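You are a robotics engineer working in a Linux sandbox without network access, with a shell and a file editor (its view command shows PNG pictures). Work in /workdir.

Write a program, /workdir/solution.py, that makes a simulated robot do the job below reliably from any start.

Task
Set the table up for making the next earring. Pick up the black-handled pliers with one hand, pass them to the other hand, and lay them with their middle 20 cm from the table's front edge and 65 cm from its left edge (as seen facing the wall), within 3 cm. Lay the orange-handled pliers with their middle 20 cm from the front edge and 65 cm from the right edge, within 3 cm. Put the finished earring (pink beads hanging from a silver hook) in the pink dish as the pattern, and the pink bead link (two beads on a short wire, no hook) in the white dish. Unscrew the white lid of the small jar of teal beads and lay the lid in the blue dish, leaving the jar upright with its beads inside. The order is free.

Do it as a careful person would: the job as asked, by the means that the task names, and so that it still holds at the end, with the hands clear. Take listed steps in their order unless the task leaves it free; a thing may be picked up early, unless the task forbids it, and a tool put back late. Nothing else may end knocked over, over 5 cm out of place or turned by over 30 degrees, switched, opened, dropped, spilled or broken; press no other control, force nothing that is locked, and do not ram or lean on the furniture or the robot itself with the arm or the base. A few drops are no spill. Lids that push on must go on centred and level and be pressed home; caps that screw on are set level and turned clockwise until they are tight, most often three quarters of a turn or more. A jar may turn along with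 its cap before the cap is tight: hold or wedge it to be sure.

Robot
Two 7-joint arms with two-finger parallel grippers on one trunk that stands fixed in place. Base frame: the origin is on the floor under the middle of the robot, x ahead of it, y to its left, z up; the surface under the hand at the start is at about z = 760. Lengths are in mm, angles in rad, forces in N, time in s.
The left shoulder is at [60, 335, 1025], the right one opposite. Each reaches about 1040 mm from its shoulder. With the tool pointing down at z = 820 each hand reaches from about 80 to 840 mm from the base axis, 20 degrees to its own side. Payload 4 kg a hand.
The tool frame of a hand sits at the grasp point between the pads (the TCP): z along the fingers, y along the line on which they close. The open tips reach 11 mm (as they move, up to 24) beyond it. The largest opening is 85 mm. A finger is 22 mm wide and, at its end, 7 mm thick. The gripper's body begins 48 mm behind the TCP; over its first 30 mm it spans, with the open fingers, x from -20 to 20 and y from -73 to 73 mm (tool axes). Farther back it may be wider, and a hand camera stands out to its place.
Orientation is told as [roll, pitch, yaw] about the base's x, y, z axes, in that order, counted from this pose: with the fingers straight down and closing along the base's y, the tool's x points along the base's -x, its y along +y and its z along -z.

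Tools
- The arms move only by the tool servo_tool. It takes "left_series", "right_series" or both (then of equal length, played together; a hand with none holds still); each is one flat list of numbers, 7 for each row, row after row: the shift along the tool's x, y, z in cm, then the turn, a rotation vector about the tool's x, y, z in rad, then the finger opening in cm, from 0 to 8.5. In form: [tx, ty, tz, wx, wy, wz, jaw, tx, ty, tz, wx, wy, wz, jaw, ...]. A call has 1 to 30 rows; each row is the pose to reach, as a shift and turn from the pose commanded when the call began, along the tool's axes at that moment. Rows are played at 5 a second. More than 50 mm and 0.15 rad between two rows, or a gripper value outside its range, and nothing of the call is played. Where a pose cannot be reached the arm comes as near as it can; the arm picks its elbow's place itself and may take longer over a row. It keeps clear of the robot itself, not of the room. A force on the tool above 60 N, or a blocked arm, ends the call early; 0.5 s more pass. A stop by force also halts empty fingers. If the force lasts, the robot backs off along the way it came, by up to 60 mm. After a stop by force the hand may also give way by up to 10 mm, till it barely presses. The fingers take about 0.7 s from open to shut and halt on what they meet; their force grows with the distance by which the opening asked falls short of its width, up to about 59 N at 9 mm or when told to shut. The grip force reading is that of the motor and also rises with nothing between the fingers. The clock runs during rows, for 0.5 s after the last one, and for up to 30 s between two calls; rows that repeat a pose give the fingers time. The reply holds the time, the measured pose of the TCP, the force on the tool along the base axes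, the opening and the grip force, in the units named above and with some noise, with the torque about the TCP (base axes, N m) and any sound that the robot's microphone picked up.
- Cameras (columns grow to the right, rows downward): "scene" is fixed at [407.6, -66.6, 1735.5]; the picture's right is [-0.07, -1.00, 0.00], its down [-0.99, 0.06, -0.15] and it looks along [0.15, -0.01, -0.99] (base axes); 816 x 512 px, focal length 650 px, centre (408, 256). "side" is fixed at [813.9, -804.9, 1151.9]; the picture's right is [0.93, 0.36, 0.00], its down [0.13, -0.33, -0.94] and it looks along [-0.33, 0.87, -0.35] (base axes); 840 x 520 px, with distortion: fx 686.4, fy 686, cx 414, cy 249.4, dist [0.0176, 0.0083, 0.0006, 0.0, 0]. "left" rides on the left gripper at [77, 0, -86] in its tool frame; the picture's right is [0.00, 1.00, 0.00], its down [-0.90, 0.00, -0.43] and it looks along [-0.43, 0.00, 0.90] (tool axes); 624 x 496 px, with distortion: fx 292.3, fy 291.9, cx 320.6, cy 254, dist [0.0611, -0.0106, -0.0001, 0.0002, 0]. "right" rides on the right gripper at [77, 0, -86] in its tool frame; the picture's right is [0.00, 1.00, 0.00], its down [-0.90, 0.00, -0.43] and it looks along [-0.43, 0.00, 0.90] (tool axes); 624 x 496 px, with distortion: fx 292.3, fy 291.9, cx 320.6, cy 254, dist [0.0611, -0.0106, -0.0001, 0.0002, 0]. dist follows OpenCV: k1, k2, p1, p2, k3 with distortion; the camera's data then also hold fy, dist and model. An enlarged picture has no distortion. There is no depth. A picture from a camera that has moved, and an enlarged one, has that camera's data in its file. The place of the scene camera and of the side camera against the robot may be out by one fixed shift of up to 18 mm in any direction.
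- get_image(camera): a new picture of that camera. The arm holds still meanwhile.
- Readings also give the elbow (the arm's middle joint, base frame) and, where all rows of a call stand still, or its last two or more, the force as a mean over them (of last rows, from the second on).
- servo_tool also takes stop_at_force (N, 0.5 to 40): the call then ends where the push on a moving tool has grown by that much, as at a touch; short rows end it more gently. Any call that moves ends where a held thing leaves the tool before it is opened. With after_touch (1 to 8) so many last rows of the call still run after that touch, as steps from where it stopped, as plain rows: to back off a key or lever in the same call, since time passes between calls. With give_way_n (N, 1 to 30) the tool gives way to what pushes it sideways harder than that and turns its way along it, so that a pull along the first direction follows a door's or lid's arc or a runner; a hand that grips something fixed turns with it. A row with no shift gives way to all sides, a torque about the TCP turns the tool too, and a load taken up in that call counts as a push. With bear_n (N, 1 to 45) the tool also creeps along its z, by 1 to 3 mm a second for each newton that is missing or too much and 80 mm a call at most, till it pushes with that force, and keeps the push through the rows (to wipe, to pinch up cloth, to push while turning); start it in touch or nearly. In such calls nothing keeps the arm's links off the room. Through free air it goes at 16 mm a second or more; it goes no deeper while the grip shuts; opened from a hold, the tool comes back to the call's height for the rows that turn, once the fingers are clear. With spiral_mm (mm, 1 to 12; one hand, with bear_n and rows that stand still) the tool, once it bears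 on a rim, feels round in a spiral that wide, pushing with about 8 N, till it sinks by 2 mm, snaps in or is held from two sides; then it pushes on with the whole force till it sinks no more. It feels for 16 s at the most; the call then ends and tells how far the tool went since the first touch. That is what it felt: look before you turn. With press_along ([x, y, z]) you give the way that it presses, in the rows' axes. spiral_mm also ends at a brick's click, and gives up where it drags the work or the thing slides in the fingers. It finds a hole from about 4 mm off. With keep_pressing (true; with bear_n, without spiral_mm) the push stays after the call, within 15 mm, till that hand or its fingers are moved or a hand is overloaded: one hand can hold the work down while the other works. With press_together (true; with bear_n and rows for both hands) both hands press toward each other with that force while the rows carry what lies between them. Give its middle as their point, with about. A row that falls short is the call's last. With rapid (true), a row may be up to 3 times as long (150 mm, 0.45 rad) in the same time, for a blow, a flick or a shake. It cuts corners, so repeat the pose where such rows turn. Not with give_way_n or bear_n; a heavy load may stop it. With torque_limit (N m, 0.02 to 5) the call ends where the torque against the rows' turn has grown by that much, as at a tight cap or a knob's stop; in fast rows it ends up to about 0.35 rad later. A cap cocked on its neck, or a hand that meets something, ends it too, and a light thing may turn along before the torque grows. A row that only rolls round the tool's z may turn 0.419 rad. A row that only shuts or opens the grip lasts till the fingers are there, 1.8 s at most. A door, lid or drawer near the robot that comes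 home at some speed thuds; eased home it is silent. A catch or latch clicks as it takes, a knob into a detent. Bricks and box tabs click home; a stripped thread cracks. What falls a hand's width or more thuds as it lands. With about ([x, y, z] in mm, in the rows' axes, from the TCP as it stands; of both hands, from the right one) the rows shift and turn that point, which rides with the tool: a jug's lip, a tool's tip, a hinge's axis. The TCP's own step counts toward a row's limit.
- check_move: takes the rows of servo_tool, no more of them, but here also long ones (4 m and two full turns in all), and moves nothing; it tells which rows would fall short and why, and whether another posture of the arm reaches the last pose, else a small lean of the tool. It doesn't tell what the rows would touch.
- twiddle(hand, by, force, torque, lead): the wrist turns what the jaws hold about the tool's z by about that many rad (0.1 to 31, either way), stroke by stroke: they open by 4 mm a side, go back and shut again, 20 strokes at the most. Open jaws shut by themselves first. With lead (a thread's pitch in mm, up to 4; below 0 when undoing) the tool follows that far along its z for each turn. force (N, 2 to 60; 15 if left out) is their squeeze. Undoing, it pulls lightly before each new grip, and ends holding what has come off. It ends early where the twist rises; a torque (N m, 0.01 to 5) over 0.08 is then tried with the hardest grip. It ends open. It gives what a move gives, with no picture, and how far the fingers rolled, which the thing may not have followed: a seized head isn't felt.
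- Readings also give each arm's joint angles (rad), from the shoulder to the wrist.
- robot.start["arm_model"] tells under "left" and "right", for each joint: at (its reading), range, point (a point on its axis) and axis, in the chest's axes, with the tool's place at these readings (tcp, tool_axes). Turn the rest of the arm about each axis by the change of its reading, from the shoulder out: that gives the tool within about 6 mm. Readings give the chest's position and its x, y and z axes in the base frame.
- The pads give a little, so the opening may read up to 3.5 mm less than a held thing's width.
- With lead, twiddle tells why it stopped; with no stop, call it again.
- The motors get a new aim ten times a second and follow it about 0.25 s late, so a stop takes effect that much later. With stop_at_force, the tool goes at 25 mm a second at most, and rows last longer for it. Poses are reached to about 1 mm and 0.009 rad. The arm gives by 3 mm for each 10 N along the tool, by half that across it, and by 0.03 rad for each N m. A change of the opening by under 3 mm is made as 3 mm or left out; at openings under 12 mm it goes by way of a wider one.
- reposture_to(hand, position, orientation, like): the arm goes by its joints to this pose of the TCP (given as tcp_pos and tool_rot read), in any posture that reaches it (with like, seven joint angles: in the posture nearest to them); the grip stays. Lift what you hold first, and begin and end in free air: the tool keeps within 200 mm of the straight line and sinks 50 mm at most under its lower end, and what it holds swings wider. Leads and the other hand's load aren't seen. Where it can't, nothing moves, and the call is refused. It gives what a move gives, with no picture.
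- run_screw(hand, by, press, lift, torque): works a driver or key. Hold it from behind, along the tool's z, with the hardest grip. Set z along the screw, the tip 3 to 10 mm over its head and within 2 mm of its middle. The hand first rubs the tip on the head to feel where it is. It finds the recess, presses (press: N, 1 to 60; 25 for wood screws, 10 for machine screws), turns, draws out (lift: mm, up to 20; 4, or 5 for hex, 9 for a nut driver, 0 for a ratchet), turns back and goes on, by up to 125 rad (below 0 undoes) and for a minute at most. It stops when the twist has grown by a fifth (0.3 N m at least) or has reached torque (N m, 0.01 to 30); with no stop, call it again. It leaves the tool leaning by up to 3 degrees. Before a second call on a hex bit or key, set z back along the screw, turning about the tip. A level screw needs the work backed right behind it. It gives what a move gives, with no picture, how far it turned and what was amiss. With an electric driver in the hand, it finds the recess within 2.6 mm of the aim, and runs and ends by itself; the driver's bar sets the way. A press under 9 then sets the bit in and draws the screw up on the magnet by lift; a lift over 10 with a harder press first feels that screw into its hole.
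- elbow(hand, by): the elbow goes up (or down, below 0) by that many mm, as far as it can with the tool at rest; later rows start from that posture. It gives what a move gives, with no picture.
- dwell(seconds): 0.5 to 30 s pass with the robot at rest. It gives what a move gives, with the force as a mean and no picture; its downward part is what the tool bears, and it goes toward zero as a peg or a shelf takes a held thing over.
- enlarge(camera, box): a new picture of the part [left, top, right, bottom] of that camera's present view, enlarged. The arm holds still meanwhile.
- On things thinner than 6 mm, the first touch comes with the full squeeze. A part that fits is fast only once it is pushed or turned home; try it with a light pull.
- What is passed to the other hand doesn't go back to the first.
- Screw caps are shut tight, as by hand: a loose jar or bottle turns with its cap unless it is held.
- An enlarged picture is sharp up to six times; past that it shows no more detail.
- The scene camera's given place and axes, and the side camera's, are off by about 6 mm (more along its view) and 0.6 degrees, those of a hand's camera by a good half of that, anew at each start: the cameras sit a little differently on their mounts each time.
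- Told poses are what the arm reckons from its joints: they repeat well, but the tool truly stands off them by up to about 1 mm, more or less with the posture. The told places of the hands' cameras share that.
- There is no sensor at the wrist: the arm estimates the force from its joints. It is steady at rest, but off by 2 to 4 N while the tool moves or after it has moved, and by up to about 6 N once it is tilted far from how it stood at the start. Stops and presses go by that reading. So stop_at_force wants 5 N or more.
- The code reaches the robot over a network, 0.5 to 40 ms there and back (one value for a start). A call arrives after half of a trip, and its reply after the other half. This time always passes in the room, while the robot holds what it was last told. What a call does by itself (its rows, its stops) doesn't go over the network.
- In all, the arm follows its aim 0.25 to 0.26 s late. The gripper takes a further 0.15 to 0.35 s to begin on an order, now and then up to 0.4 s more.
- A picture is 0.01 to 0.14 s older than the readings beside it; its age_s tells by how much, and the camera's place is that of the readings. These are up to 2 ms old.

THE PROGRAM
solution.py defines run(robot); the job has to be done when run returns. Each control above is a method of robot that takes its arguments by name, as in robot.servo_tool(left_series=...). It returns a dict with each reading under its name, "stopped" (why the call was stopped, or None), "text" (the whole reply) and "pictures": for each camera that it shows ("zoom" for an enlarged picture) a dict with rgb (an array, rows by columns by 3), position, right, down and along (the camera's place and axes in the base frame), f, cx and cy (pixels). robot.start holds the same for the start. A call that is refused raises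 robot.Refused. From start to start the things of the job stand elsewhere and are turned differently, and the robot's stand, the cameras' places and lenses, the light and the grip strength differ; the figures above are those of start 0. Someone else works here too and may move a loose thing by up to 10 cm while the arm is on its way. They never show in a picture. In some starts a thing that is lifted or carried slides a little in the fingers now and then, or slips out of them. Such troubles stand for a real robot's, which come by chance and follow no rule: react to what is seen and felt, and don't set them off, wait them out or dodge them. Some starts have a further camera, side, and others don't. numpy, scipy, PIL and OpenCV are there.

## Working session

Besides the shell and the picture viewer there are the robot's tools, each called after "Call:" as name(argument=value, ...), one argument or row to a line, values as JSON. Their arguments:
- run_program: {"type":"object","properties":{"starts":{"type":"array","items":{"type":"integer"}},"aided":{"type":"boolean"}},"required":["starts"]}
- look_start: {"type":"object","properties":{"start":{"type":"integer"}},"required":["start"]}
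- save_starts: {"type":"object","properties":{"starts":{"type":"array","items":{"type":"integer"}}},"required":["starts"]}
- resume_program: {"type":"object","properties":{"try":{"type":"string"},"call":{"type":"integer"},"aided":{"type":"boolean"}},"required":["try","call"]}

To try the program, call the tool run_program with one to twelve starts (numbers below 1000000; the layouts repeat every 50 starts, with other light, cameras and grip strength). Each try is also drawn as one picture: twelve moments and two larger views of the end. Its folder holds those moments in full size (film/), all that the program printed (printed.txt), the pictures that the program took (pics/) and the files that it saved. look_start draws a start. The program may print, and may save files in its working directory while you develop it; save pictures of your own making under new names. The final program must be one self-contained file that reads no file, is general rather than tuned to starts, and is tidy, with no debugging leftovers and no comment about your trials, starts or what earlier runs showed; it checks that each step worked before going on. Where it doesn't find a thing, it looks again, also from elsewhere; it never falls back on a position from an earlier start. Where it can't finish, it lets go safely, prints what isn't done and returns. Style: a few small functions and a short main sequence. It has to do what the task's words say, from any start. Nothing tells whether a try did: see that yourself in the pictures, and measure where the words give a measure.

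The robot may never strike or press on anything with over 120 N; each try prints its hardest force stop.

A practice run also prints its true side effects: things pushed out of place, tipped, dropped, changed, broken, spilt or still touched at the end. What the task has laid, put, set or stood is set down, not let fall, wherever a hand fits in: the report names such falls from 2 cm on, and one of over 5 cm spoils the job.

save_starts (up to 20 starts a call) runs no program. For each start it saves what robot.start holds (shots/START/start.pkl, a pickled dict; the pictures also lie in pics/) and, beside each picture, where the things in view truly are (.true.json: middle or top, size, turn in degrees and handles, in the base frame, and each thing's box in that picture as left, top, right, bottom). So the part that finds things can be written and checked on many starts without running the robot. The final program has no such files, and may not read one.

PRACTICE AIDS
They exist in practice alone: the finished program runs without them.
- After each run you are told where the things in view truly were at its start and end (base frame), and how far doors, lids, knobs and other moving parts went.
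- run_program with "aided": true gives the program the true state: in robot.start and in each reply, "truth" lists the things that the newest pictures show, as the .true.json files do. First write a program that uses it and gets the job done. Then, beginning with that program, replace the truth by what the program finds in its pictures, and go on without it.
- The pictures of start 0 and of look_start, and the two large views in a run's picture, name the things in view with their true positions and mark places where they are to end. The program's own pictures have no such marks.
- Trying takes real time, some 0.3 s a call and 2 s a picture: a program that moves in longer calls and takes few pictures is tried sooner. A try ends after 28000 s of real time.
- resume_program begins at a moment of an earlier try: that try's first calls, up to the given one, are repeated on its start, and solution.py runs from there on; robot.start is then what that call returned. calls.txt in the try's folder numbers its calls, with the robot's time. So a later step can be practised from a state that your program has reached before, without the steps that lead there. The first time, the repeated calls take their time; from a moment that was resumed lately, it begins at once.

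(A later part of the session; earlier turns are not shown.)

```bash
cd /workdir && sed -n 480,960p solution.py
```

```text
    inner = ndimage.binary_erosion(view.valid, iterations=4)
    if not inner.any():
        return []
    energy = (np.abs(slope) ** 2).sum(2)
    window = int(5 / view.cell) | 3
    crest = energy - ndimage.minimum_filter(energy, window)
    crest /= ndimage.maximum_filter(energy, window) + 3 * np.median(energy[inner]) + 0.002
    edges = (slope ** 2).sum(2) / (energy + 1e-9) * np.sqrt(crest) * inner
    span = np.arange(-int(radius / view.cell) - 3, int(radius / view.cell) + 4) * view.cell
    offsets = span[:, None] + 1j * span
    rim = np.exp(-((np.abs(offsets) - radius) / max(view.cell, 1.0)) ** 2)
    kernel = rim * np.exp(2j * np.angle(offsets)) / rim.sum()
    score = sum(cv2.filter2D(np.float32(part(edges)), -1, np.float32(part(kernel)), borderType=cv2.BORDER_CONSTANT)
                for part in (np.real, np.imag))
    return [Seen(view.xy[k], 0.0, score[k]) for k in peaks(view, score, least, radius)]


def glaze(view, xy, inner, outer):
    """The colour of a pale, ring-shaped patch: pink, blue, white or None."""
    tones = view.tone[view.near(xy, outer) & ~view.near(xy, inner) & view.valid]
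    if len(tones) < 30 or np.percentile(tones.max(1), 12) < -0.75:
        return None
    red, green, blue = np.median(tones, 0)
    if DEBUG: print('     glaze', xy, np.round([red - green, blue - red, green, np.percentile(tones.max(1), 12)], 2))  #DEV
    if abs(red - green) < 0.07:
        return "white" if abs(blue - red) < 0.17 else None
    return "pink" if 0.07 < red - green < 0.35 else "blue" if blue - red > 0.07 else None


def find_dishes(picture, centre, radius):
    view = View(picture, centre, radius, grain(picture), DISH_HEIGHT)
    return [(f"{glaze(view, ring.xy, 28, 38)} dish", ring) for ring in rings(view, DISH_RADIUS, 0.42)]


def find_lids(picture, centre, radius, height):
    """White discs of the lid's size whose top is even and not in deep shade."""
    view = View(picture, centre, radius, grain(picture), height)
    light = blur(view.mix(0.33, 0.33, 0.33), 1 / view.cell)
    tops = [(ring, light[view.near(ring.xy, 18)]) for ring in rings(view, LID_RADIUS, 0.33 if height > 30 else 0.45)]
    return [ring for ring, top in tops
            if glaze(view, ring.xy, 0, 19) == "white" and top.std() - 0.2 * top.mean() < 0.07]


def shows_teal(picture, xy):
    """Whether teal beads are seen in the lower half of a jar that stands here."""
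    foot = above(xy + 17 * unit(np.arange(12) * np.pi / 6).T, 3)
    jar = uncovered(picture, [np.r_[foot, foot + 30 * UP]]) == 0
    tones = np.log(blur(picture["rgb"], 0.7)[jar] + 8) - table_tone(picture["rgb"][picture["free"] > 0])
    return np.sum((tones @ [-1, 0.5, 0.5] > 0.055) & (tones[:, 1] < -0.1)) > 0.04 * len(tones)


def pliers_marks(kind):
    """Points on the handles (weight above 0) and beside them (below 0)."""
    handle = PLIERS[kind].handle
    across = np.gradient(handle, axis=0) @ [[0, 1], [-1, 0]]
    across /= np.linalg.norm(across, axis=1, keepdims=True)
    offsets, weights = (0, -2.5, 2.5, -8, 8, -12, 12), (1 / 3,) * 3 + (-1 / 4,) * 4
    points = np.concatenate([handle + offset * across for offset in offsets])
    return np.concatenate([points, points * [1, -1]]), np.tile(np.repeat(weights, len(handle)), 2) / (2 * len(handle))


def handle_colour(view, kind):
    *mix, least = PLIERS[kind].colour
    return np.clip((view.mix(*mix) - least) / 0.4, 0, 1)


def fit_pliers(view, kind, xy, yaw):
    """The pliers' pose, starting from a rough one."""
    points, weights = pliers_marks(kind)
    evidence, pose = handle_colour(view, kind), np.r_[xy, 50 * yaw]
    for sigma in (4.0, 1.2):
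        image = blur(evidence, sigma / view.cell)
        fit = minimize(lambda p: -view.sample(image, placed(points, p[:2], p[2] / 50)) @ weights, pose,
                       method="Nelder-Mead", options=dict(initial_simplex=pose + sigma * np.eye(4, 3), xatol=0.05))
        pose = fit.x
    return Seen(pose[:2], wrap(pose[2] / 50), -fit.fun)


def find_pliers(picture, centre, radius, kind):
    view = View(picture, centre, radius, 2.5, 7)
    evidence = blur(handle_colour(view, kind), 0.8)
    points, weights = pliers_marks(kind)
    yaws, scores = np.linspace(-np.pi, np.pi, 48, endpoint=False), []
    for yaw in yaws:
        kernel = np.zeros((65, 65), np.float32)
        np.add.at(kernel, tuple(np.rint(placed(points + [50, 0], 0, yaw) / view.cell + 32).astype(int).T), weights)
        scores.append(cv2.filter2D(evidence, -1, kernel, borderType=cv2.BORDER_CONSTANT))
    best, fine = yaws[np.argmax(scores, 0)], View(picture, centre, radius, grain(picture), 7)
    fits = [fit_pliers(fine, kind, view.xy[k] + 50 * unit(best[k]), best[k])
            for k in peaks(view, np.max(scores, 0), 0.25, 50)[:4]]
    return sorted((f for f in fits if f.score > 0.58), key=lambda f: -f.score)


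def pinkness(view):
    """How much pinker than its surroundings each place is."""
    pink, stride = view.mix(0.5, -1, 0.5), max(int(2 / view.cell), 1)
    ground = ndimage.median_filter(pink[::stride, ::stride], int(18 / (stride * view.cell)) | 1)
    return pink - cv2.resize(ground, pink.shape[::-1])


def pink_specks(picture, centre, radius):
    """Places that may be two pink beads side by side, the likeliest first; from afar, only on plain ground."""
    view = View(picture, centre, radius, 1.0, 3)
    pink = blur(pinkness(view), 1.0) * (blur(view.mix(0, -1, 1), 1.5) > -0.03)
    pair = np.max([np.minimum(view.sample(pink, view.xy + 3 * unit(a)), view.sample(pink, view.xy - 3 * unit(a)))
                   for a in np.arange(6) * np.pi / 6], 0)
    score = np.minimum(blur(pair, 0.7), pink * 1.5)
    if grain(picture) > 1.2:
        score *= np.clip(2 - 6 * blur(np.abs(view.tone - blur(view.tone, 3)).max(2) > 0.1, 11), 0, 1)
    return [Seen(view.xy[k], 0.0, score[k]) for k in peaks(view, score, 0.03, 16)]


def bead_blobs(view, beads):
    """The middle and the axis of each patch that has the shape and the colour of two pink beads."""
    labels, count = ndimage.label(ndimage.binary_dilation(beads, iterations=7))
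    for label in range(1, count + 1):
        patch = beads & (labels == label)
        if patch.sum() < 100:
            continue
        xy, (spread, axes) = view.xy[patch].mean(0), np.linalg.eigh(np.cov(view.xy[patch].T))
        width, length = np.sqrt(spread)
        if DEBUG: print('     blob', xy, width, length, np.median(view.tone[patch], 0))  #DEV
        if 0.8 < width < 1.9 and 2.5 < length < 4.1 and np.median(view.tone[patch], 0) @ [0.5, -1, 0.5] > 0.1:
            yield xy, bearing(axes[:, 1])


def bead_pairs(picture, centre, least_hook=0.45):
    """Earrings and links in a close picture; an earring's yaw points from its beads to its hinge."""
    view = View(picture, centre, 42, 0.2, 2.8)
    beads = ndimage.binary_closing(ndimage.binary_opening(blur(pinkness(view), 2) > 0.09, iterations=3), iterations=5)
    light = view.mix(0.33, 0.33, 0.33)
    wire = np.clip(blur(np.abs(blur(light, 0.8) - blur(light, 4)), 3) / 0.05 - 0.3, 0, 1)
    wire *= ndimage.binary_erosion(view.valid, iterations=10) & ~ndimage.binary_dilation(beads, iterations=5)
    hue = blur(view.tone - light[..., None], 3)
    motley = (np.abs(hue - blur(hue, 15)).max(2) > 0.04) & (blur(view.mix(1, 0, -1) > 0.8, 15) < 0.03)
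    found = []
    for xy, axis in bead_blobs(view, beads):
        loops = view.sample(wire, placed(list(itertools.product((-9, -8, 8, 9), (-1, 1))), xy, axis)).mean()
        if loops < 0.25 + 4 * motley[view.near(xy, 24) & ~view.near(xy, 8) & view.valid].mean():
            continue
        score, yaw = max((view.sample(wire, placed(HOOK * [1, flip], xy + 8 * unit(yaw), yaw + fold)).mean(), yaw)
                         for yaw in (axis, axis + np.pi) for flip in (1, -1) for fold in np.arange(-2.2, 2.2, 0.04))
        found.append(Seen(xy, wrap(yaw), score))
    # A hook may reach over to the link, so only the pair that it fits best is the earring.
    found.sort(key=lambda seen: -seen.score)
    return [("earring" if seen.score > least_hook and not rank else "link", seen) for rank, seen in enumerate(found)]


def recognise(name, picture, centre, radius):
    """Where the thing may be in this picture, the likeliest place first."""
    if name in PLIERS:
        return find_pliers(picture, centre, radius, name)
    if name in DISHES:
        return [seen for kind, seen in find_dishes(picture, centre, radius) if kind == name]
    if name in BEADS:
        return pink_specks(picture, centre, radius)
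    return find_lids(picture, centre, radius, JAR_HEIGHT if name == "jar" else LID_HEIGHT)


# ---------------------------------------------------------------- the table and what is on it

CARRY = 85.0
CAMERA = np.array([77.0, 0.0, -86.0])
# Places to search, from the table's left and front edges: a grid, then a wider one between its points.
SEARCH = [*itertools.product((640, 860, 420, 1080), (180, 390, 600)),
          *itertools.product((1190, 970, 750, 530, 310), (490, 280))]


def sight_pose(point, axes, back=0.0):
    """The pose from which the hand's camera sees the point just past the fingers, or looking `back` between them."""
    ray, camera = axes @ np.insert(unit(np.pi / 2 + np.clip(back, 0.175, 0.7)), 1, 0), axes @ CAMERA
    return point + ray * (CARRY + 25 + camera[2]) / ray[2] - camera, axes


class Ground:
    """A map, in cells of 1 mm, of how high the things seen by the hands' cameras may be."""
    ORIGIN = np.array([-400, -1400])

    def __init__(self):
        self.heights = np.zeros((2000, 2800), np.uint8)

    def patch(self, centre, radius):
        x, y = np.rint(centre[:2]).astype(int) - self.ORIGIN
        return self.heights[x - radius:x + radius + 1, y - radius:y + radius + 1]

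    def note(self, picture, centre, rounds):
        view = View(picture, np.rint(centre), 170, 1.0, 3)
        inner = ndimage.binary_erosion(view.valid, iterations=5)
        tone = np.where(view.valid[..., None], view.tone, 0)
        marks = np.abs(tone - blur(tone, 2)).max(2) > 0.07
        coloured = np.uint8(np.ptp(blur(tone, 1), axis=2) > 0.25) & (tone.max(2) > -0.9)
        bulky = cv2.morphologyEx(coloured, cv2.MORPH_OPEN, disc(9))
        heights = np.max([4 * marks, 12 * (coloured | (tone.max(2) < -0.9)), 65 * bulky], 0)
        for xy in rounds:
            heights[view.near(xy, DISH_RADIUS + 6)] = 0
        self.patch(centre, 170)[inner] = heights[inner]

    def erase(self, points):
        for xy in points:
            self.patch(xy, 6)[:] = 0

    def crowding(self, centre, places):
        """A function that tells how much a set of points near `centre` gets in the way of things."""
        guess = self.patch(centre, 260).astype(np.float32)
        corner = np.rint(centre[:2]) - 260
        xy = corner + np.moveaxis(np.indices(guess.shape), 0, -1)
        sure = np.minimum(guess, 20)
        for name, seen in places.items():
            r = np.linalg.norm(xy - seen.xy, axis=-1)
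            if name in DISHES:
                sure[r < 41] = np.interp(r[r < 41], [25, 38], [DISH_FLOOR, DISH_HEIGHT])
            elif name == "jar":
                sure[r < 24] = JAR_HEIGHT
        layers = np.stack([cv2.dilate(image, disc(margin)) for image, margin in
                           ((sure, 1), (sure, 4), (sure, 10), (guess, 6))], -1)

        def cost(points):
            points = points[points[:, 2] < TABLE + 70]
            x, y = np.clip(np.rint(points[:, :2] - corner).astype(int), 0, 520).T
            depth = (layers[x, y] - np.maximum(points[:, 2:] - TABLE, 0)).max(0, initial=0)
            return np.minimum(depth / 8, 1) @ [3.0, 0.8, 0.2, 0.3]
        return cost


class Bench:
    """The robot at its table, and where the things were last seen."""

    def __init__(self, robot):
        readings = dict(robot.start)
        self.robot = robot
        self.arms = [Arm(robot, name, readings) for name in ("left", "right")]
        self.ground = Ground()
        self.corners, self.places, self.history, self.stock = {}, {}, {}, {}
        self.blocked, self.fruitless, self.searches = [], Counter(), 2

    def other(self, arm):
        return self.arms[arm is self.arms[0]]

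    def table_point(self, from_front, from_side, side):
        """The point this far from the front edge and from the left (1) or right (-1) edge."""
        inward = bearing(self.corners[-side] - self.corners[side])
        return self.corners[side] + from_side * unit(inward) + from_front * unit(inward + side * np.pi / 2)

    def withdraw(self, arm):
        """Frees an empty hand from whatever is between its fingers and lifts it."""
        if arm.load is None and arm.read("grip_force") > 3:
            arm.grip(min(arm.read("opening") + 14, OPEN))
        if arm.position[2] < TABLE + CARRY + 10:
            arm.rise(TABLE + CARRY + 25 - arm.position[2])

    def park(self, arm):
        position = np.array([430.0, 50 + 520 * arm.side, 1040])
        if np.linalg.norm(arm.position - position) > 20:
            self.withdraw(arm)
            arm.jaw = arm.jaw if arm.load else OPEN
            arm.travel(position, attitude(1.2 * arm.side, 0.44))
            arm.unwind()

    def bring(self, arm, pose, then=()):
        """Makes way for this arm and brings it to a pose over the table."""
        self.park(self.other(arm))
        self.withdraw(arm)
        arm.jaw = arm.jaw if arm.load else OPEN
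        arm.travel(*pose, then=then)

    def picture(self, arm, enlarged=None):
        """What the hand's camera sees, or the part `enlarged` of that; the hands are masked out."""
        if enlarged is None:
            picture = self.robot.get_image(camera=arm.name)["pictures"][arm.name]
        else:
            picture = self.robot.enlarge(camera=arm.name, box=[int(b) for b in enlarged])["pictures"]["zoom"]
        # The camera's told place strays a little from the hand's, and it is the hand that has to meet things.
        picture = remount(dict(picture, position=arm.position + arm.axes @ CAMERA), arm.mount)
        solids = arm.solids()[:13] + self.other(arm).solids() + carried_solids(arm)
        picture = dict(picture, free=uncovered(picture, solids))
        keep(picture)  #DEV
        return picture

    def close_up(self, arm, picture, point, size):
        """An enlarged picture of `size` round a point of the hand's present picture."""
        half = size * picture["f"] / ((point - picture["position"]) @ picture["along"]) * np.array([0.63, 0.5])
        centre = np.clip(project(picture, point), half, picture["rgb"].shape[1::-1] - half)
        return self.picture(arm, [*(centre - half), *(centre + half)])

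    def glance(self, arm, xy):
        """Takes a picture and notes the dishes and the clutter round `xy`."""
        picture = self.picture(arm)
        dishes = [(name, seen) for name, seen in find_dishes(picture, xy, 190) if name in DISHES]
        self.places.update(dishes[::-1])
        self.ground.note(picture, xy, [seen.xy for _, seen in dishes])
        log('glance', arm.name, xy.round(), [(n, s.xy.round(1).tolist(), round(float(s.score), 2)) for n, s in dishes])  #DEV
        return picture

    def look_pose(self, arm, xy, least_tilt, aside):
        """A pose to look from; toward the back, where tall things stand, the hand leans in from the front."""
        if xy[0] > self.corners[1][0] + 520:
            least_tilt, aside = max(least_tilt, 0.55), 0.0
        options = itertools.product((0, 0.6, -0.6, 1.2, -1.2, 1.8, -1.8), (0.35, 0.55, 0.75, 0.95, 1.1))
        for turn, tilt in sorted(options, key=lambda option: 0.2 * abs(option[0] - aside) + option[1]):
            pose = arm.ducked(*sight_pose(above(xy, 0), attitude(arm.outward(xy) + turn, tilt)))
            if tilt >= least_tilt and arm.posture(*pose)[1] > 0.12:
                return pose
        return None

    def look(self, xy, arms=None, least_tilt=0.0, aside=0.0):
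        """Brings the handiest camera over a place, if need be turned `aside`; gives its arm."""
        def effort(arm):
            return np.linalg.norm(arm.shoulder[:2] - xy) - 150 * (arm.position[2] < 1020)

        for arm in sorted(arms or self.arms, key=effort):
            pose = self.look_pose(arm, xy, least_tilt, aside)
            if pose:
                self.bring(arm, pose)
                return arm
        return None

    def spot(self, arm, name, xy):
        """The thing, if the hand's camera shows it from where it is."""
        picture = self.glance(arm, xy)
        found = recognise(name, picture, xy, 190)
        if name in BEADS:
            specks = [s for s in found if s.score > 0.08 or s.score > 0.04 and np.linalg.norm(s.xy - xy) < 12]
            found = self.tell_beads(arm, picture, name, sorted(specks, key=lambda s: np.linalg.norm(s.xy - xy)))
        elif name == "jar":
            # Glare on the glass can hide the beads, so it also counts where an earlier view put the jar.
            found = [seen for seen in found if shows_teal(picture, seen.xy)
                     or name in self.places and np.linalg.norm(seen.xy - self.places[name].xy) < 30]
        log('spot', name, [(s.xy.round(1).tolist(), round(np.degrees(s.yaw)), round(float(s.score), 2)) for s in found])  #DEV
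        if found:
            self.places[name] = found[0]
        return found[0] if found else None

    def tell_beads(self, arm, picture, name, specks):
        """Enlarges the specks till one is the thing; once the other pair of beads is sorted, any pair left is."""
        filled = [self.places[dish].xy for other, dish in BEADS.items()
                  if other != name and other in self.history and dish in self.places]
        for speck in [s for s in specks if all(np.linalg.norm(s.xy - xy) > DISH_RADIUS for xy in filled)][:4]:
            pairs = bead_pairs(self.close_up(arm, picture, above(speck.xy, 3), 76), speck.xy)
            pairs = {name if filled else kind: seen for kind, seen in pairs
                     if all(np.linalg.norm(seen.xy - xy) > DISH_RADIUS for xy in filled)}
            self.places.update(pairs)
            if name in pairs:
                return [pairs[name]]
        return []

    def overview(self, names):
        """Where the fixed camera suggests these things are, short of the stores under the cabinet."""
        for arm in self.arms:
            if arm.load is None:
                self.park(arm)
        picture = self.robot.get_image(camera="scene")["pictures"]["scene"]
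        keep(picture)  #DEV
        middle, back = self.table_point(380, 750, 1), self.table_point(CABINET_FRONT + 30, 750, 1)[0]
        return {name: [seen for seen in recognise(name, picture, middle, 560) if seen.xy[0] < back] for name in names}

    def leads(self, name):
        """Places to look for a thing: where it was, where the fixed camera suggests, then all over."""
        if name in self.places:
            yield self.places[name].xy
        if self.fruitless[name] < self.searches:
            for seen in self.overview([name])[name][:4]:
                yield seen.xy
            for from_side, from_front in SEARCH:
                yield self.table_point(from_front, from_side, 1)

    def find(self, name, arms=None):
        """Looks at the thing from close by, in each new search from another side; gives the arm that is over it."""
        for xy in self.leads(name):
            for _ in range(3):
                arm = self.look(xy, arms, 0.75 * (name == "jar"), aside=(0, 0.6, -0.6)[self.fruitless[name] % 3])
                seen = arm and self.spot(arm, name, xy)
                if not seen:
                    break
                if np.linalg.norm(seen.xy - xy) < 60:
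                    return arm
                xy = seen.xy
        self.places.pop(name, None)
        self.fruitless[name] += 1
        raise Trouble(f"the {name} was not found")


def calibrate(bench, arm, corner):
    """Checks the hand's camera against its fingertips, seen before bare table; gives a picture of the corner."""
    axes = attitude(arm.side * np.pi / 2, 0.44)
    for from_front, from_side in ((135, 70), (135, 150), (160, 230), (135, 70)):
        arm.travel(above(corner + [from_front, -from_side * arm.side], 235) - axes @ CAMERA, axes)
        picture, opening = bench.picture(arm), float(arm.read("opening"))
        tips = {side: bench.close_up(arm, picture, arm.position + arm.axes @ [0, side * opening / 2, 11], 34)
                for side in (-1, 1)}
        mount = fit_mount(tips, arm.position, arm.axes, opening)
        log('mount', mount)  #DEV
        if np.all(np.abs(mount) < [10, 10, 20, 0.025]):
            arm.mount = mount
            break
    return remount(picture, arm.mount)


def take_stock(bench, names):
    stock = {name: found[0] for name, found in bench.overview(names).items() if found}
    log('stock', {n: s.xy.round().tolist() for n, s in stock.items()})  #DEV
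    return stock


def survey(bench):
    """Measures the table's front corners with the hands' cameras, and takes stock of the things."""
    for arm in bench.arms:
        bench.park(arm)
    for arm in bench.arms:
        arm.mount = np.zeros(4)
        rough = table_corner(bench.picture(arm), np.array([300.0, 50 + 750 * arm.side]), arm.side, 220)
        if rough is None:
            raise Trouble("the table's corner was not found")
        exact = table_corner(calibrate(bench, arm, rough), rough, arm.side, 40)
        bench.corners[arm.side] = rough if exact is None else exact
        bench.park(arm)
    for arm in bench.arms:
        arm.cabinet = bench.table_point(CABINET_FRONT, 750, 1)[0]
    bench.places.update(take_stock(bench, [*DISHES, *PLIERS, "jar"]))
    return True


# ---------------------------------------------------------------- taking and putting

# A way to hold a thing: the pads' lowest corner in the thing's own frame, the hand's heading against the
# thing's yaw, its tilt, the width between the pads, and the opening with which the hand comes and goes.
Hold = namedtuple("Hold", "corner turn tilt width opening")
# A hand with such a hold, with the thing at `xy`, turned by `yaw` and `lift` over the table.
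Plan = namedtuple("Plan", "cost arm hold xy yaw lift")
YAWS = np.linspace(-np.pi, np.pi, 24, endpoint=False)


def hand_pose(hold, xy, yaw, lift):
    axes = attitude(yaw + hold.turn, hold.tilt)
    corner = above(placed(hold.corner[:2], xy, yaw), lift + hold.corner[2])
    return corner - axes @ [-11, 0, tip_reach(hold.width)], axes


def bead_holds(name):
    """Beads are taken by the one away from the hook, just over the pads' corner; the squarer, the surer."""
    tilts = np.arange(0.15, 1.0, 0.1)
    leans = list(zip(tilts, np.interp(tilts, [0.15, 0.35, 0.55, 0.75, 0.95], [3.2, 2.1, 0.7, -0.5, -1.2])))
    for end, skew in itertools.product((0, np.pi), (0, 0.12, -0.12, 0.25, -0.25, 0.5, -0.5, 0.9, -0.9)):
        upright = 9.0 if name == "link" else 3.2 if end else 18.8
        for tilt, ahead in leans + [(0.0, upright)]:
            hold = Hold((*([-3, 0] - ahead * unit(end + skew)), 0), end + skew, tilt, BEAD_WIDTH, 14 + 10 * abs(skew))
            yield 0.5 * tilt + 2.5 * min(tilt, 0.75) ** 2 + (3.5 + 5 * np.sin(2 * tilt)) * abs(skew), hold


def handle_hold(name, side, index, toward_nose, tilt, depth=0.0):
    """Pliers are taken by one handle."""
    handle = PLIERS[name].handle * [1, side] - [0, side * (name == "orange pliers")]
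    turn = bearing(handle[index - 1] - handle[index + 1]) + np.pi * (not toward_nose)
    return Hold((*(handle[index] - (0.75 - tilt) * 15 * unit(turn)), -depth), turn, tilt, 10.0, 26.0)


def pliers_holds(name):
    for side, index, toward_nose, tilt in itertools.product((1, -1), (8, 10), (True, False), (0.3, 0.55, 0.75)):
        yield 0.4 * tilt, handle_hold(name, side, index, toward_nose, tilt)


def outline(name):
    """Points that cover a thing, in its own plane."""
    if name in PLIERS:
        half = along([(PLIERS[name].nose, 5), (0, 0), *PLIERS[name].handle], 40)
        lines = np.concatenate([half, half * [1, -1]])
    else:
        lines = np.concatenate([unit(YAWS).T * radius for radius in (6, 17)])
    return np.concatenate([lines + 5 * unit(angle) for angle in YAWS[::4]])


def carried_solids(arm):
    if arm.load is None:
        return []
    name, hold = arm.load
    position, axes = hand_pose(hold, np.zeros(2), 0.0, 0.0)
    cube = np.array(list(itertools.product((-5, 5), (-5, 5), (-3, 14))))
    points = above(outline(name), 0)[:, None] + cube
    return list(arm.position + (points - position) @ axes @ arm.axes.T)


def approach(plan):
```

```bash
cd /workdir && sed -n 960,1439p solution.py
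```

```text
def approach(plan):
    """The poses to look from, to hover at and to work at.

    Beads are looked at from straight above, where it doesn't matter what they lie on."""
    position, axes = hand_pose(*plan[2:])
    point = above(placed(plan.hold.corner[:2], plan.xy, plan.yaw), plan.lift)
    if plan.hold.width == BEAD_WIDTH and not plan.arm.load:
        sight = sight_pose(point, axes, back=plan.hold.tilt)
    else:
        sight = sight_pose(point, attitude(plan.yaw + plan.hold.turn, min(plan.hold.tilt, 0.75)))
    return plan.arm.ducked(*sight), plan.arm.ducked(position + CARRY * UP, axes), (position, axes)


def awkwardness(arm, point, heading):
    return 0.08 * wrap(heading - arm.outward(point)) ** 2


def choose(bench, plans, inertia):
    """The cheapest plan within reach, counting what the hand would come near and how far it has to turn."""
    crowding = bench.ground.crowding(plans[0].xy, bench.places)
    points = {opening: box_points(hand_boxes(opening), 7).reshape(-1, 3) for opening in {p.hold.opening for p in plans}}

    def cost(plan):
        position, axes = hand_pose(*plan[2:])
        awkward = awkwardness(plan.arm, position, plan.yaw + plan.hold.turn)
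        sight = approach(plan)[0]
        shift = min(np.linalg.norm(sight[0] - plan.arm.position) / 2000, 0.2)
        shift += inertia * (not alike(sight, plan.arm.pose))
        blocked = 2 * sum(alike((position, axes), pose) for pose in bench.blocked)
        return plan.cost + awkward + shift + blocked + crowding(position + points[plan.hold.opening] @ axes.T)

    for plan in sorted((p._replace(cost=cost(p)) for p in plans), key=lambda p: p.cost):
        position, axes = hand_pose(*plan[2:])
        clear = np.allclose(plan.arm.ducked(position + 20 * UP, axes)[0][:2], position[:2])
        if clear and all(plan.arm.posture(*pose)[1] > 0.12 for pose in approach(plan)):
            log('plan %.2f' % plan.cost, plan.arm.name, np.round(plan.hold.corner, 1), np.round(plan.hold[1:], 2), np.round(plan.xy, 1), round(np.degrees(plan.yaw)))  #DEV
            return plan
    raise Trouble("no way to reach it")


def line_up(bench, plans, watched):
    """Plans, looks again from the planned approach, and plans anew, till the plan stands; then hovers."""
    for attempt in range(5):
        plan = choose(bench, plans(), inertia=0.6 * attempt)
        sight, hover, work = approach(plan)
        if attempt and alike(sight, plan.arm.pose):
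            plan.arm.jaw = plan.arm.jaw if plan.arm.load else plan.hold.opening
            plan.arm.travel(*hover, then=[work])
            return plan
        bench.bring(plan.arm, sight, then=[hover, work])
        if watched is None:
            bench.glance(plan.arm, plan.xy)
        elif not bench.spot(plan.arm, watched, bench.places[watched].xy):
            bench.find(watched, [plan.arm] if plan.arm.load else None)
    raise Trouble("things keep moving")


def close_on(arm, width):
    opening = arm.jaw
    arm.grip(max(width - 9, 2.5))
    if not arm.holds(width):
        arm.grip(opening)
        raise Trouble("the fingers closed on nothing")


def pick(bench, name, holds, arm_costs):
    """Takes the thing from the table; gives the arm that has it."""
    def plans():
        seen = bench.places[name]
        return [Plan(cost + extra, arm, hold, seen.xy, seen.yaw, 0.0)
                for cost, hold in holds for arm, extra in arm_costs.items()]

    plan = line_up(bench, plans, name)
    arm, hold = plan.arm, plan.hold
    growth = tip_reach(hold.width) - tip_reach(hold.opening)
    height = arm.lower(hand_pose(*plan[2:])[0] - growth * UP)
    if height > 2:
        bench.blocked.append(hand_pose(*plan[2:]))
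    if height > 14:
        raise Trouble("something is in the way")
    arm.rise(growth + 0.3)
    if name in BEADS:  #DEV
        bench.close_up(arm, bench.picture(arm), arm.position + arm.axes @ [-8, 0, 22], 40)  #DEV
        log('pose', repr((KEPT[0], name, arm.position.tolist(), arm.read('tool_rot').tolist(), float(arm.read('opening')), plan.xy.tolist(), float(plan.yaw), float(hold.tilt), float(hold.turn))))  #DEV
    close_on(arm, hold.width)
    arm.load = (name, hold)
    bench.ground.erase(placed(outline(name), plan.xy, plan.yaw))
    arm.rise(CARRY)
    return arm


def release(bench, plan):
    arm, (name, _) = plan.arm, plan.arm.load
    arm.load = None
    arm.grip(plan.hold.opening)
    bench.places[name] = Seen(plan.xy, plan.yaw, 1.0)
    arm.rise(CARRY)


def set_down(bench, plan):
    """Lowers the load till it touches and lets go; a push would squeeze beads out, so they stop just short."""
    name, position = plan.arm.load[0], hand_pose(*plan[2:])[0]
    dangling = 16 * (name in BEADS)
    if plan.arm.lower(position, 6 + dangling, 3.4 if name in BEADS else -6) > 12 + dangling:
        raise Trouble("something is in the way")
    plan.arm.rise(0.6)
    release(bench, plan)


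def miss(name, xy, yaw, goal):
    """How far the thing's middle is from the goal, at the most."""
    middles = PLIERS[name].middles if name in PLIERS else [(0, 0)]
    return np.linalg.norm(placed(middles, xy, yaw) - goal, axis=1).max()


def layings(bench, name, goal, slack):
    """Poses (cost, xy, yaw) that bring the thing's middle to within `slack` of the goal."""
    crowding = bench.ground.crowding(goal, bench.places)
    middle, points = PLIERS[name].middles.mean(0) if name in PLIERS else np.zeros(2), outline(name)
    for yaw, *offset in itertools.product(YAWS, *[np.linspace(-slack, slack, 11)] * 2):
        xy = goal + placed(offset - middle, 0, yaw)
        share = miss(name, xy, yaw, goal) / slack
        if share <= 1:
            yield 0.7 * share ** 3 + 2 * crowding(above(placed(points, xy, yaw), 0)), xy, yaw


def lay(bench, arm, goal, slack, dearest=6.5):
    """Lays the arm's load on free table at the goal."""
    name, hold = arm.load
    hold, lift = hold._replace(opening=hold.width + 9), max(-hold.corner[2], 0)
    plan = line_up(bench, lambda: [Plan(cost, arm, hold, xy, yaw, lift)
                                   for cost, xy, yaw in layings(bench, name, goal, slack)], None)
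    if plan.cost > dearest:
        raise Trouble("there is no room to lay it like this")
    set_down(bench, plan)


def set_aside(bench, arm):
    """Lays the arm's load where both hands can reach it."""
    lay(bench, arm, bench.table_point(260, 760, 1), 90)


def over_dish(bench, arm, dish, lift, middle=(0, 0)):
    """Brings the arm's load over the middle of a dish."""
    _, hold = arm.load
    holds = [hold._replace(tilt=tilt) for tilt in {hold.tilt, 0.15, 0.35, 0.55, 0.75}]
    return line_up(bench, lambda: [
        Plan(2 * abs(h.tilt - hold.tilt), arm, h, bench.places[dish].xy - placed(middle, 0, yaw), yaw, lift)
        for h in holds for yaw in YAWS], dish)


# ---------------------------------------------------------------- the steps
# Each step first looks whether its part of the job stands done and says so; if not, it makes one try.

# The pliers go within SLACK of their goal; a dish nearer to it than DISH_CLEARANCE is slid, by LEEWAY at most.
SLACK, DISH_CLEARANCE, LEEWAY = 22.0, 65.0, 44.0
DISH_HOLD = Hold((-11, 0, 8), 0, 0.2, 20.0, 20.0)


def contents(bench, dish):
    """The pairs of beads that lie in the dish, by their kind; in doubt, a pair is of the kind that belongs there."""
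    arm = bench.find(dish)
    xy = bench.places[dish].xy
    picture = bench.close_up(arm, bench.picture(arm), above(xy, DISH_FLOOR), 90)
    pairs = bead_pairs(picture, xy, least_hook=0.3 if dish == BEADS["earring"] else 0.5)
    log('in dish', [(n, (s.xy - xy).round(1).tolist(), round(float(s.score), 2)) for n, s in pairs])  #DEV
    return {kind: seen for kind, seen in pairs if np.linalg.norm(seen.xy - xy) < 30}


def reaches(arm, xy):
    return any(all(arm.posture(above(xy, height), attitude(arm.outward(xy), tilt))[1] > 0.15 for height in (20, 150))
               for tilt in (0.15, 0.35, 0.75))


def sort_beads(bench, name):
    """Puts the earring or the link in its dish; if the other of the two lies there, that one is moved first."""
    dish = BEADS[name]
    if name in bench.history:
        pairs = contents(bench, dish)
        if list(pairs) == [name]:
            return True
        del bench.history[name]
        for stray in pairs.keys() - {name}:
            bench.history.pop(stray, None)
            bench.places[stray] = pairs[stray]
            sort_beads(bench, stray)
    if dish not in bench.places:
        bench.find(dish)
    bench.find(name)
    if np.linalg.norm(bench.places[name].xy - bench.places[dish].xy) < 30:
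        bench.history[name] = "sorted"
        return True
    costs = {arm: 0 if reaches(arm, bench.places[dish].xy) else 3 for arm in bench.arms}
    arm = pick(bench, name, list(bead_holds(name)), costs)
    if reaches(arm, bench.places[dish].xy):
        set_down(bench, over_dish(bench, arm, dish, DISH_FLOOR, middle=(5 * (name == "earring"), 0)))
        bench.history[name] = "sorted"
    else:
        set_aside(bench, arm)
    return False


def slide_dish(bench, dish, goal):
    """Draws a dish a little away from a goal, with the fingertips inside it; once only, unless it is moved since."""
    xy = bench.places[dish].xy
    left_at, drawn = bench.history.get(dish, (np.inf, 0.0))
    if np.linalg.norm(xy - left_at) < 20:
        return
    distance = min(DISH_CLEARANCE + 15 - np.linalg.norm(xy - goal), LEEWAY)
    crowding = bench.ground.crowding(xy, {n: s for n, s in bench.places.items() if n != dish})
    rim = above(DISH_RADIUS * unit(YAWS).T, 0)
    way = min((yaw for yaw in YAWS if np.linalg.norm(drawn + distance * unit(yaw)) < LEEWAY + 0.1),
              key=lambda yaw: crowding(rim + [*(xy + distance * unit(yaw)), 0])
              - np.linalg.norm(xy + distance * unit(yaw) - goal) / 10)
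    plan = line_up(bench, lambda: [Plan(0, arm, DISH_HOLD, bench.places[dish].xy, yaw, 0.0)
                                   for arm in bench.arms for yaw in (way, way + np.pi)], dish)
    if np.linalg.norm(plan.xy - xy) > 8:
        return
    arm, position, shift = plan.arm, hand_pose(*plan[2:])[0], distance * unit(way)
    bench.history[dish] = (xy, drawn)
    arm.move(position + 30 * UP)
    if not arm.move(position, step=3, stop_at_force=6):
        bench.history[dish] = (xy + shift, drawn + shift)
        arm.move(position + [*(shift + 11 * unit(way)), 0], step=4)
        arm.move(position + [*shift, 0])
    arm.rise(CARRY)
    bench.find(dish)


def make_room(bench, goal):
    """Looks at the goal, and slides a dish that stands on it just far enough."""
    bench.glance(bench.look(goal), goal)
    for dish in 3 * DISHES:
        if dish in bench.places and np.linalg.norm(bench.places[dish].xy - goal) < DISH_CLEARANCE:
            slide_dish(bench, dish, goal)


def meeting(giver, taker, hold, place):
    """The plan for the taking hand that leaves both arms the most room, with the pliers' middle over `place`."""
    name, given = giver.load

    def room(plan):
        poses = [(giver, hand_pose(given, *plan[3:]))] + [(taker, pose) for pose in approach(plan)]
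        return min(arm.posture(*pose)[1] for arm, pose in poses) - 0.1 * abs(wrap(plan.yaw + giver.side * np.pi / 2))

    middle = PLIERS[name].middles[0]
    return max((Plan(0, taker, hold, place - placed(middle, 0, yaw), yaw, CARRY) for yaw in YAWS), key=room)


def hand_over(bench, giver):
    """The other hand takes the pliers by their free handle, in the air; gives that hand's arm."""
    name, given = giver.load
    taker, place = bench.other(giver), bench.table_point(230, 750, 1)
    hold = handle_hold(name, -np.sign(given.corner[1]), 5, False, 0.65, depth=3)._replace(opening=32.0)
    plan = meeting(giver, taker, hold, place)
    xy, yaw, lift = plan[3:]
    bench.bring(giver, hand_pose(given, xy, yaw, lift))
    sight, hover, work = approach(plan)
    taker.travel(*sight, then=[hover, work])
    seen = fit_pliers(View(bench.picture(taker), place, 110, 0.6, lift + 7), name, xy, yaw)
    log('in hand', (seen.xy - xy).round(1), np.degrees(wrap(seen.yaw - yaw)).round(1), seen.score)  #DEV
    if seen.score < 0.35 or not giver.holds(given.width):
        raise Trouble("the pliers are not where the hand should have them")
    position, axes = hand_pose(hold, seen.xy, seen.yaw, lift)
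    taker.jaw = hold.opening
    taker.move(position + 45 * (UP - axes[:, 2]) / 2, axes)
    if taker.move(position, step=4, stop_at_force=6):
        raise Trouble("the second hand met something")
    close_on(taker, hold.width)
    giver.load, taker.load = None, (name, hold)
    bench.history[name] = taker
    giver.grip(given.opening)
    back = giver.position - 70 * giver.axes[:, 2]
    giver.move(back if giver.in_reach([(back, giver.axes, giver.jaw)]) else giver.position + 30 * UP)
    return taker


def lay_pliers(bench, name, side, passing=False):
    goal = bench.table_point(200, 650, side)
    taker = bench.history.get(name)
    if taker:
        bench.find(name)
        seen = bench.places[name]
        log('pliers off by', miss(name, seen.xy, seen.yaw, goal))  #DEV
        if miss(name, seen.xy, seen.yaw, goal) < SLACK + 3:
            return True
    make_room(bench, goal)
    bench.find(name)
    if passing and not taker:
        holds = [(0, handle_hold(name, handle, index, True, 0.75)) for handle in (1, -1) for index in (11, 12)]
        giver = pick(bench, name, holds, {bench.arms[1]: 0, bench.arms[0]: 1})
        lay(bench, hand_over(bench, giver), goal, SLACK, dearest=4.2)
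    else:
        arms = [taker] if passing else bench.arms
        arm = pick(bench, name, list(pliers_holds(name)), {arm: 0.2 * (arm.side != side) for arm in arms})
        bench.history[name] = arm
        lay(bench, arm, goal, SLACK)
    return False


JAR_HOLD = Hold((-5.5, 0, 2), 0, 0.95, 46.0, 66.0)
LID_HOLD = Hold((-2, 0, 3), 0, 0.6, 45.0, 57.0)
LID_LIFT = JAR_HEIGHT - LID_HEIGHT


def stroke(xy, heading, lift=LID_LIFT):
    """The poses of one stroke that turns the lid anticlockwise."""
    return [hand_pose(LID_HOLD, xy, heading + turn, lift) for turn in np.linspace(-0.5, 0.5, 10)]


def lid_sight(xy, heading):
    return sight_pose(above(xy, LID_LIFT), attitude(heading, LID_HOLD.tilt))


def hold_jar(bench):
    """One hand takes the jar low down, from a side that leaves the other hand room to turn the lid."""
    def turning_cost(arm, xy, heading):
        poses = [lid_sight(xy, heading), *stroke(xy, heading)[::3], *stroke(xy, heading, LID_LIFT + CARRY)[::3]]
        return awkwardness(arm, xy, heading) + 20 * any(arm.posture(*pose)[1] < 0.1 for pose in poses)

    def plans():
        xy = bench.places["jar"].xy
        return [Plan(turning_cost(bench.other(arm), xy, yaw + np.pi), arm, JAR_HOLD, xy, yaw, 0.0)
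                for arm in bench.arms for yaw in YAWS]

    plan = line_up(bench, plans, "jar")
    if plan.arm.move(hand_pose(*plan[2:])[0], step=4.5, stop_at_force=6):
        raise Trouble("something is in the way")
    close_on(plan.arm, JAR_HOLD.width)
    return plan


def held_lid(bench, arm, xy):
    """The middle of the lid on the jar that the other hand holds at `xy`."""
    picture = bench.picture(arm)
    view = View(dict(picture, free=np.ones_like(picture["free"])), xy, 45, grain(picture), JAR_HEIGHT)
    for seen in rings(view, LID_RADIUS, 0.33):
        log('lid', [((seen.xy - xy).round(1), seen.score)])  #DEV
        if np.linalg.norm(seen.xy - xy) < 12:
            return seen.xy
    raise Trouble("the lid is not where it should be")


def unscrew(bench):
    """Turns the lid stroke by stroke till a light pull lifts it; gives the arm that then has it."""
    held = hold_jar(bench)
    arm, heading = bench.other(held.arm), held.yaw + np.pi
    sight = lid_sight(held.xy, heading)
    arm.travel(*sight, then=stroke(held.xy, heading)[::3])
    xy = held_lid(bench, arm, held.xy)
    position, axes = stroke(xy, heading)[0]
    arm.jaw = LID_HOLD.opening
    arm.move(position + 35 * UP, axes)
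    if arm.move(position, step=4, stop_at_force=6):
        raise Trouble("the hand met something over the lid")
    bench.history["jar"] = "loosened"
    for count in range(24):
        poses = stroke(xy, heading, LID_LIFT + 0.4 * count)
        close_on(arm, LID_HOLD.width)
        offset = arm.position - poses[0][0]
        arm.play([(position + offset, axes, arm.jaw) for position, axes in poses[1:]])
        if not arm.move(arm.position + 14 * UP, step=1.5, stop_at_force=8) and arm.holds(LID_HOLD.width):
            arm.load = ("lid", LID_HOLD)
            arm.move(arm.position + 20 * UP - 30 * arm.axes[:, 2])
            arm.move(*sight)
            return arm
        arm.grip(LID_HOLD.opening)
        arm.play([(position, axes, arm.jaw) for position, axes in poses[::-1]])
    raise Trouble("the lid does not come off")


def lid_in_dish(bench, arm):
    xy = bench.places["blue dish"].xy
    picture = bench.picture(arm)
    lids = find_lids(picture, xy, 45, DISH_FLOOR + LID_HEIGHT)
    log('lid in dish', [((s.xy - xy).round(1), s.score) for s in lids])  #DEV
    return any(np.linalg.norm(seen.xy - xy) < 20 for seen in lids)


def move_lid(bench):
    """Brings the lid to the blue dish: from the jar, or from the table if it has come to lie there."""
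    if "jar" in bench.history:
        if lid_in_dish(bench, bench.find("blue dish")):
            return True
        jar = bench.places["jar"].xy
        if bench.spot(bench.look(jar, least_tilt=0.75), "jar", jar):
            del bench.history["jar"]
    if "jar" in bench.history:
        bench.find("lid")
        holds = [(tilt, Hold((*(-(2 if tilt > 0.5 else 7) * unit(turn)), 0), turn, tilt, 45.0, 57.0))
                 for turn in YAWS for tilt in (0.3, 0.6)]
        arm = pick(bench, "lid", holds, dict.fromkeys(bench.arms, 0))
    else:
        bench.find("blue dish")
        bench.find("jar")
        arm = unscrew(bench)
    plan = over_dish(bench, arm, "blue dish", DISH_FLOOR + 12)
    arm.lower(hand_pose(*plan[2:])[0])
    release(bench, plan._replace(hold=plan.hold._replace(opening=50.0)))
    return False


STEPS = {
    "put the earring in the pink dish": lambda bench: sort_beads(bench, "earring"),
    "put the bead link in the white dish": lambda bench: sort_beads(bench, "link"),
    "lay the orange pliers": lambda bench: lay_pliers(bench, "orange pliers", -1),
    "pass and lay the black pliers": lambda bench: lay_pliers(bench, "black pliers", 1, passing=True),
    "unscrew the lid and lay it in the blue dish": move_lid}


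# ---------------------------------------------------------------- the job

def clear_hands(bench):
    """Sets down whatever is still held and brings both hands out of the way."""
    for arm in sorted(bench.arms, key=lambda arm: -arm.position[2]):
        if arm.load and arm.gripping:
            set_aside(bench, arm)
        elif arm.load:
            bench.places[arm.load[0]] = Seen(arm.position[:2], 0.0, 0.0)
        arm.load = None
        bench.park(arm)
    return True


def let_go(bench):
    """The last resort: a load goes straight down till something bears it, and is left there."""
    for arm in bench.arms:
        if arm.load:
            arm.play(arm.line(above(arm.position, 0), arm.axes, 4.0), stop_at_force=6)
        arm.load = None
        bench.withdraw(arm)


def attempt(bench, step):
    try:
        return step(bench)
    except (Trouble, bench.robot.Refused) as trouble:
        log('TROUBLE', trouble)  #DEV
        print('trouble:', str(trouble)[:60])  #DEV
        return None


def free_hands(bench):
    if not any(attempt(bench, clear_hands) for _ in range(3)):
        attempt(bench, let_go)


def persist(bench, step):
    """Repeats a step till it finds its part done; after a trouble the hands are freed first."""
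    for _ in range(7):
        done = attempt(bench, step)
        if done:
            return True
        if done is None:
            free_hands(bench)
    return False


def at_rest(bench):
    """Whether the dishes and the pliers lie as they did when this was last asked."""
    before, bench.stock = bench.stock, take_stock(bench, [*DISHES, *PLIERS])
    return bool(before) and all(
        np.linalg.norm(seen.xy - before[name].xy) < 5 and abs(wrap(seen.yaw - before[name].yaw)) < 0.1
        for name, seen in bench.stock.items() if name in before)


def run(robot):
    bench, undone = Bench(robot), list(STEPS)
    if persist(bench, survey):
        # Later rounds check that all still stands and mend what doesn't, till nothing moves during one.
        for _ in range(4):
            bench.searches += 1
            undone = [name for name, step in STEPS.items()
                      if (not ONLY or any(word in name for word in ONLY)) and not log('=====', name)  #DEV
                      if not persist(bench, step)]
            if attempt(bench, at_rest):
                break
    free_hands(bench)
    for name in undone:
        print("Not done:", name)
```

```bash
cd /workdir/dev && cat lg.sh brief.sh; ls ../runs/037_start809 | head -20; for s in 809 3012 3037 3001 3019; do echo "#### $s"; grep -n -E "=====|TROUBLE|in dish|pliers off|lid in dish" ../runs/037_start$s/log.txt | cut -c1-200; done
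```

```text
#!/bin/bash
# lg.sh RUNDIR-glob section-regex [lines]
f=$(ls -d /workdir/runs/$1/log.txt | head -1)
awk -v pat="$2" '/^=====/{on=($0~pat)} on||pat=="" {print}' $f | sed -E 's/\[ +/[/g; s/ +\]/]/g; s/ +/ /g; s/\. / /g; s/\.\]/]/g; s/stopped in row ([0-9]+) \([a-z ]+\): the force on the tool changed by as much as was asked.*got/TOUCH \1/' | cut -c1-${W:-190}
#!/bin/bash
# brief.sh RUN section : plans, grips, touches and troubles only
/workdir/dev/lg.sh $1 "$2" | grep -E "^(=====|plan|TROUBLE|repost|lid|spot|in |pliers|room)|TOUCH|stopped|jaw [0-9.]+ ([1-9][0-9]|[5-9])" | sed -E 's/ T \[[^]]*\]//; s/stopped in row/row/; s/; the commanded.*//' | awk '{k=$0; if($0~/jaw/){split($0,a,"jaw "); k=int(a[2]) $2} if(k!=p||$0~/TOUCH|row/)print; p=k}' | cut -c1-${C:-130}
calls.txt
film
film.png
log.txt
p001.pkl
p002.pkl
p003.pkl
p004.pkl
p005.pkl
p006.pkl
p007.pkl
p008.pkl
p009.pkl
p010.pkl
p011.pkl
p012.pkl
p013.pkl
p014.pkl
p015.pkl
p016.pkl
#### 809
27:===== put the earring in the pink dish
52:TROUBLE stopped in row 5 (left hand): the held thing left the tool; the commanded pose is now the measured one
98:in dish [('earring', [-16.8, 3.1], 0.97)]
99:===== put the bead link in the white dish
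143:in dish [('link', [0.9, 1.1], 0.02)]
144:===== lay the orange pliers
164:TROUBLE the fingers closed on nothing
201:pliers off by 7.813167239318321
202:===== pass and lay the black pliers
249:pliers off by 11.470170862381087
250:===== unscrew the lid and lay it in the blue dish
323:lid in dish [(array([3.6, 2.1]), np.float32(0.71272147))]
327:===== put the earring in the pink dish
334:in dish [('earring', [-16.1, 4.0], 0.97)]
335:===== put the bead link in the white dish
342:in dish [('link', [0.8, 0.6], 0.09)]
343:===== lay the orange pliers
348:pliers off by 7.581168959472228
349:===== pass and lay the black pliers
355:pliers off by 10.805599971795859
356:===== unscrew the lid and lay it in the blue dish
362:lid in dish [(array([3.7, 2.2]), np.float32(0.71596104))]
#### 3012
27:===== put the earring in the pink dish
78:in dish [('earring', [3.1, -4.1], 0.95)]
79:===== put the bead link in the white dish
122:in dish [('link', [-2.1, 0.8], 0.04)]
123:===== lay the orange pliers
158:pliers off by 6.9117507756033625
159:===== pass and lay the black pliers
208:TROUBLE a pose is out of reach
226:pliers off by 117.579865455528
246:TROUBLE the fingers closed on nothing
253:pliers off by 80.0537070282148
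288:pliers off by 12.378327669119265
289:===== unscrew the lid and lay it in the blue dish
373:lid in dish [(array([1.8, 3.3]), np.float32(0.7186687))]
380:===== put the earring in the pink dish
387:in dish [('earring', [2.9, -4.2], 0.94)]
388:===== put the bead link in the white dish
395:in dish [('link', [-2.6, 0.7], 0.05)]
396:===== lay the orange pliers
401:pliers off by 7.410695367172751
402:===== pass and lay the black pliers
408:pliers off by 12.354525386287463
409:===== unscrew the lid and lay it in the blue dish
415:lid in dish [(array([1.2, 3.4]), np.float32(0.71428204))]
#### 3037
27:===== put the earring in the pink dish
74:in dish [('earring', [-5.3, 2.5], 0.9)]
75:===== put the bead link in the white dish
115:in dish [('link', [0.5, -2.2], 0.03)]
116:===== lay the orange pliers
136:TROUBLE the fingers closed on nothing
177:pliers off by 6.24025797816876
178:===== pass and lay the black pliers
224:pliers off by 21.473172347765008
225:===== unscrew the lid and lay it in the blue dish
295:lid in dish [(array([-0.4, -0.4]), np.float32(0.7129946))]
299:===== put the earring in the pink dish
306:in dish [('earring', [-6.0, 3.1], 0.9)]
307:===== put the bead link in the white dish
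314:in dish [('link', [-1.0, -0.5], 0.04)]
315:===== lay the orange pliers
320:pliers off by 6.990675926568332
321:===== pass and lay the black pliers
327:pliers off by 22.033421379052438
328:===== unscrew the lid and lay it in the blue dish
334:lid in dish [(array([-0., -0.]), np.float32(0.72178555))]
#### 3001
27:===== put the earring in the pink dish
72:in dish [('earring', [18.6, -4.4], 0.92)]
73:===== put the bead link in the white dish
115:in dish [('link', [0.8, 0.2], 0.09)]
116:===== lay the orange pliers
136:TROUBLE stopped in row 4 (left hand): the held thing left the tool; the commanded pose is now the measured one
173:pliers off by 6.703725098787381
174:===== pass and lay the black pliers
241:pliers off by 22.044447885148642
242:===== unscrew the lid and lay it in the blue dish
318:lid in dish [(array([-1.2, -1.2]), np.float32(0.6800034))]
322:===== put the earring in the pink dish
329:in dish [('earring', [18.5, -4.7], 0.87)]
330:===== put the bead link in the white dish
337:in dish [('link', [0.9, 1.2], 0.05)]
338:===== lay the orange pliers
343:pliers off by 6.894563726917866
344:===== pass and lay the black pliers
350:pliers off by 21.8721074426942
351:===== unscrew the lid and lay it in the blue dish
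357:lid in dish [(array([-2.2, -0.7]), np.float32(0.69674885))]
#### 3019
27:===== put the earring in the pink dish
69:in dish [('earring', [4.7, -2.1], 0.77)]
70:===== put the bead link in the white dish
113:in dish [('link', [4.7, 4.5], 0.13)]
114:===== lay the orange pliers
134:TROUBLE stopped in row 4 (right hand): the held thing left the tool; the commanded pose is now the measured one
170:pliers off by 7.721225313691655
171:===== pass and lay the black pliers
242:pliers off by 23.663657285144723
243:===== unscrew the lid and lay it in the blue dish
320:lid in dish [(array([0.5, 1.2]), np.float32(0.6724687))]
324:===== put the earring in the pink dish
331:in dish [('earring', [4.3, -1.7], 0.78)]
332:===== put the bead link in the white dish
339:in dish [('link', [4.1, 3.5], 0.12)]
340:===== lay the orange pliers
345:pliers off by 7.4301867879634385
346:===== pass and lay the black pliers
352:pliers off by 23.768765804163117
353:===== unscrew the lid and lay it in the blue dish
359:lid in dish [(array([0.7, 1.4]), np.float32(0.6881891))]
```

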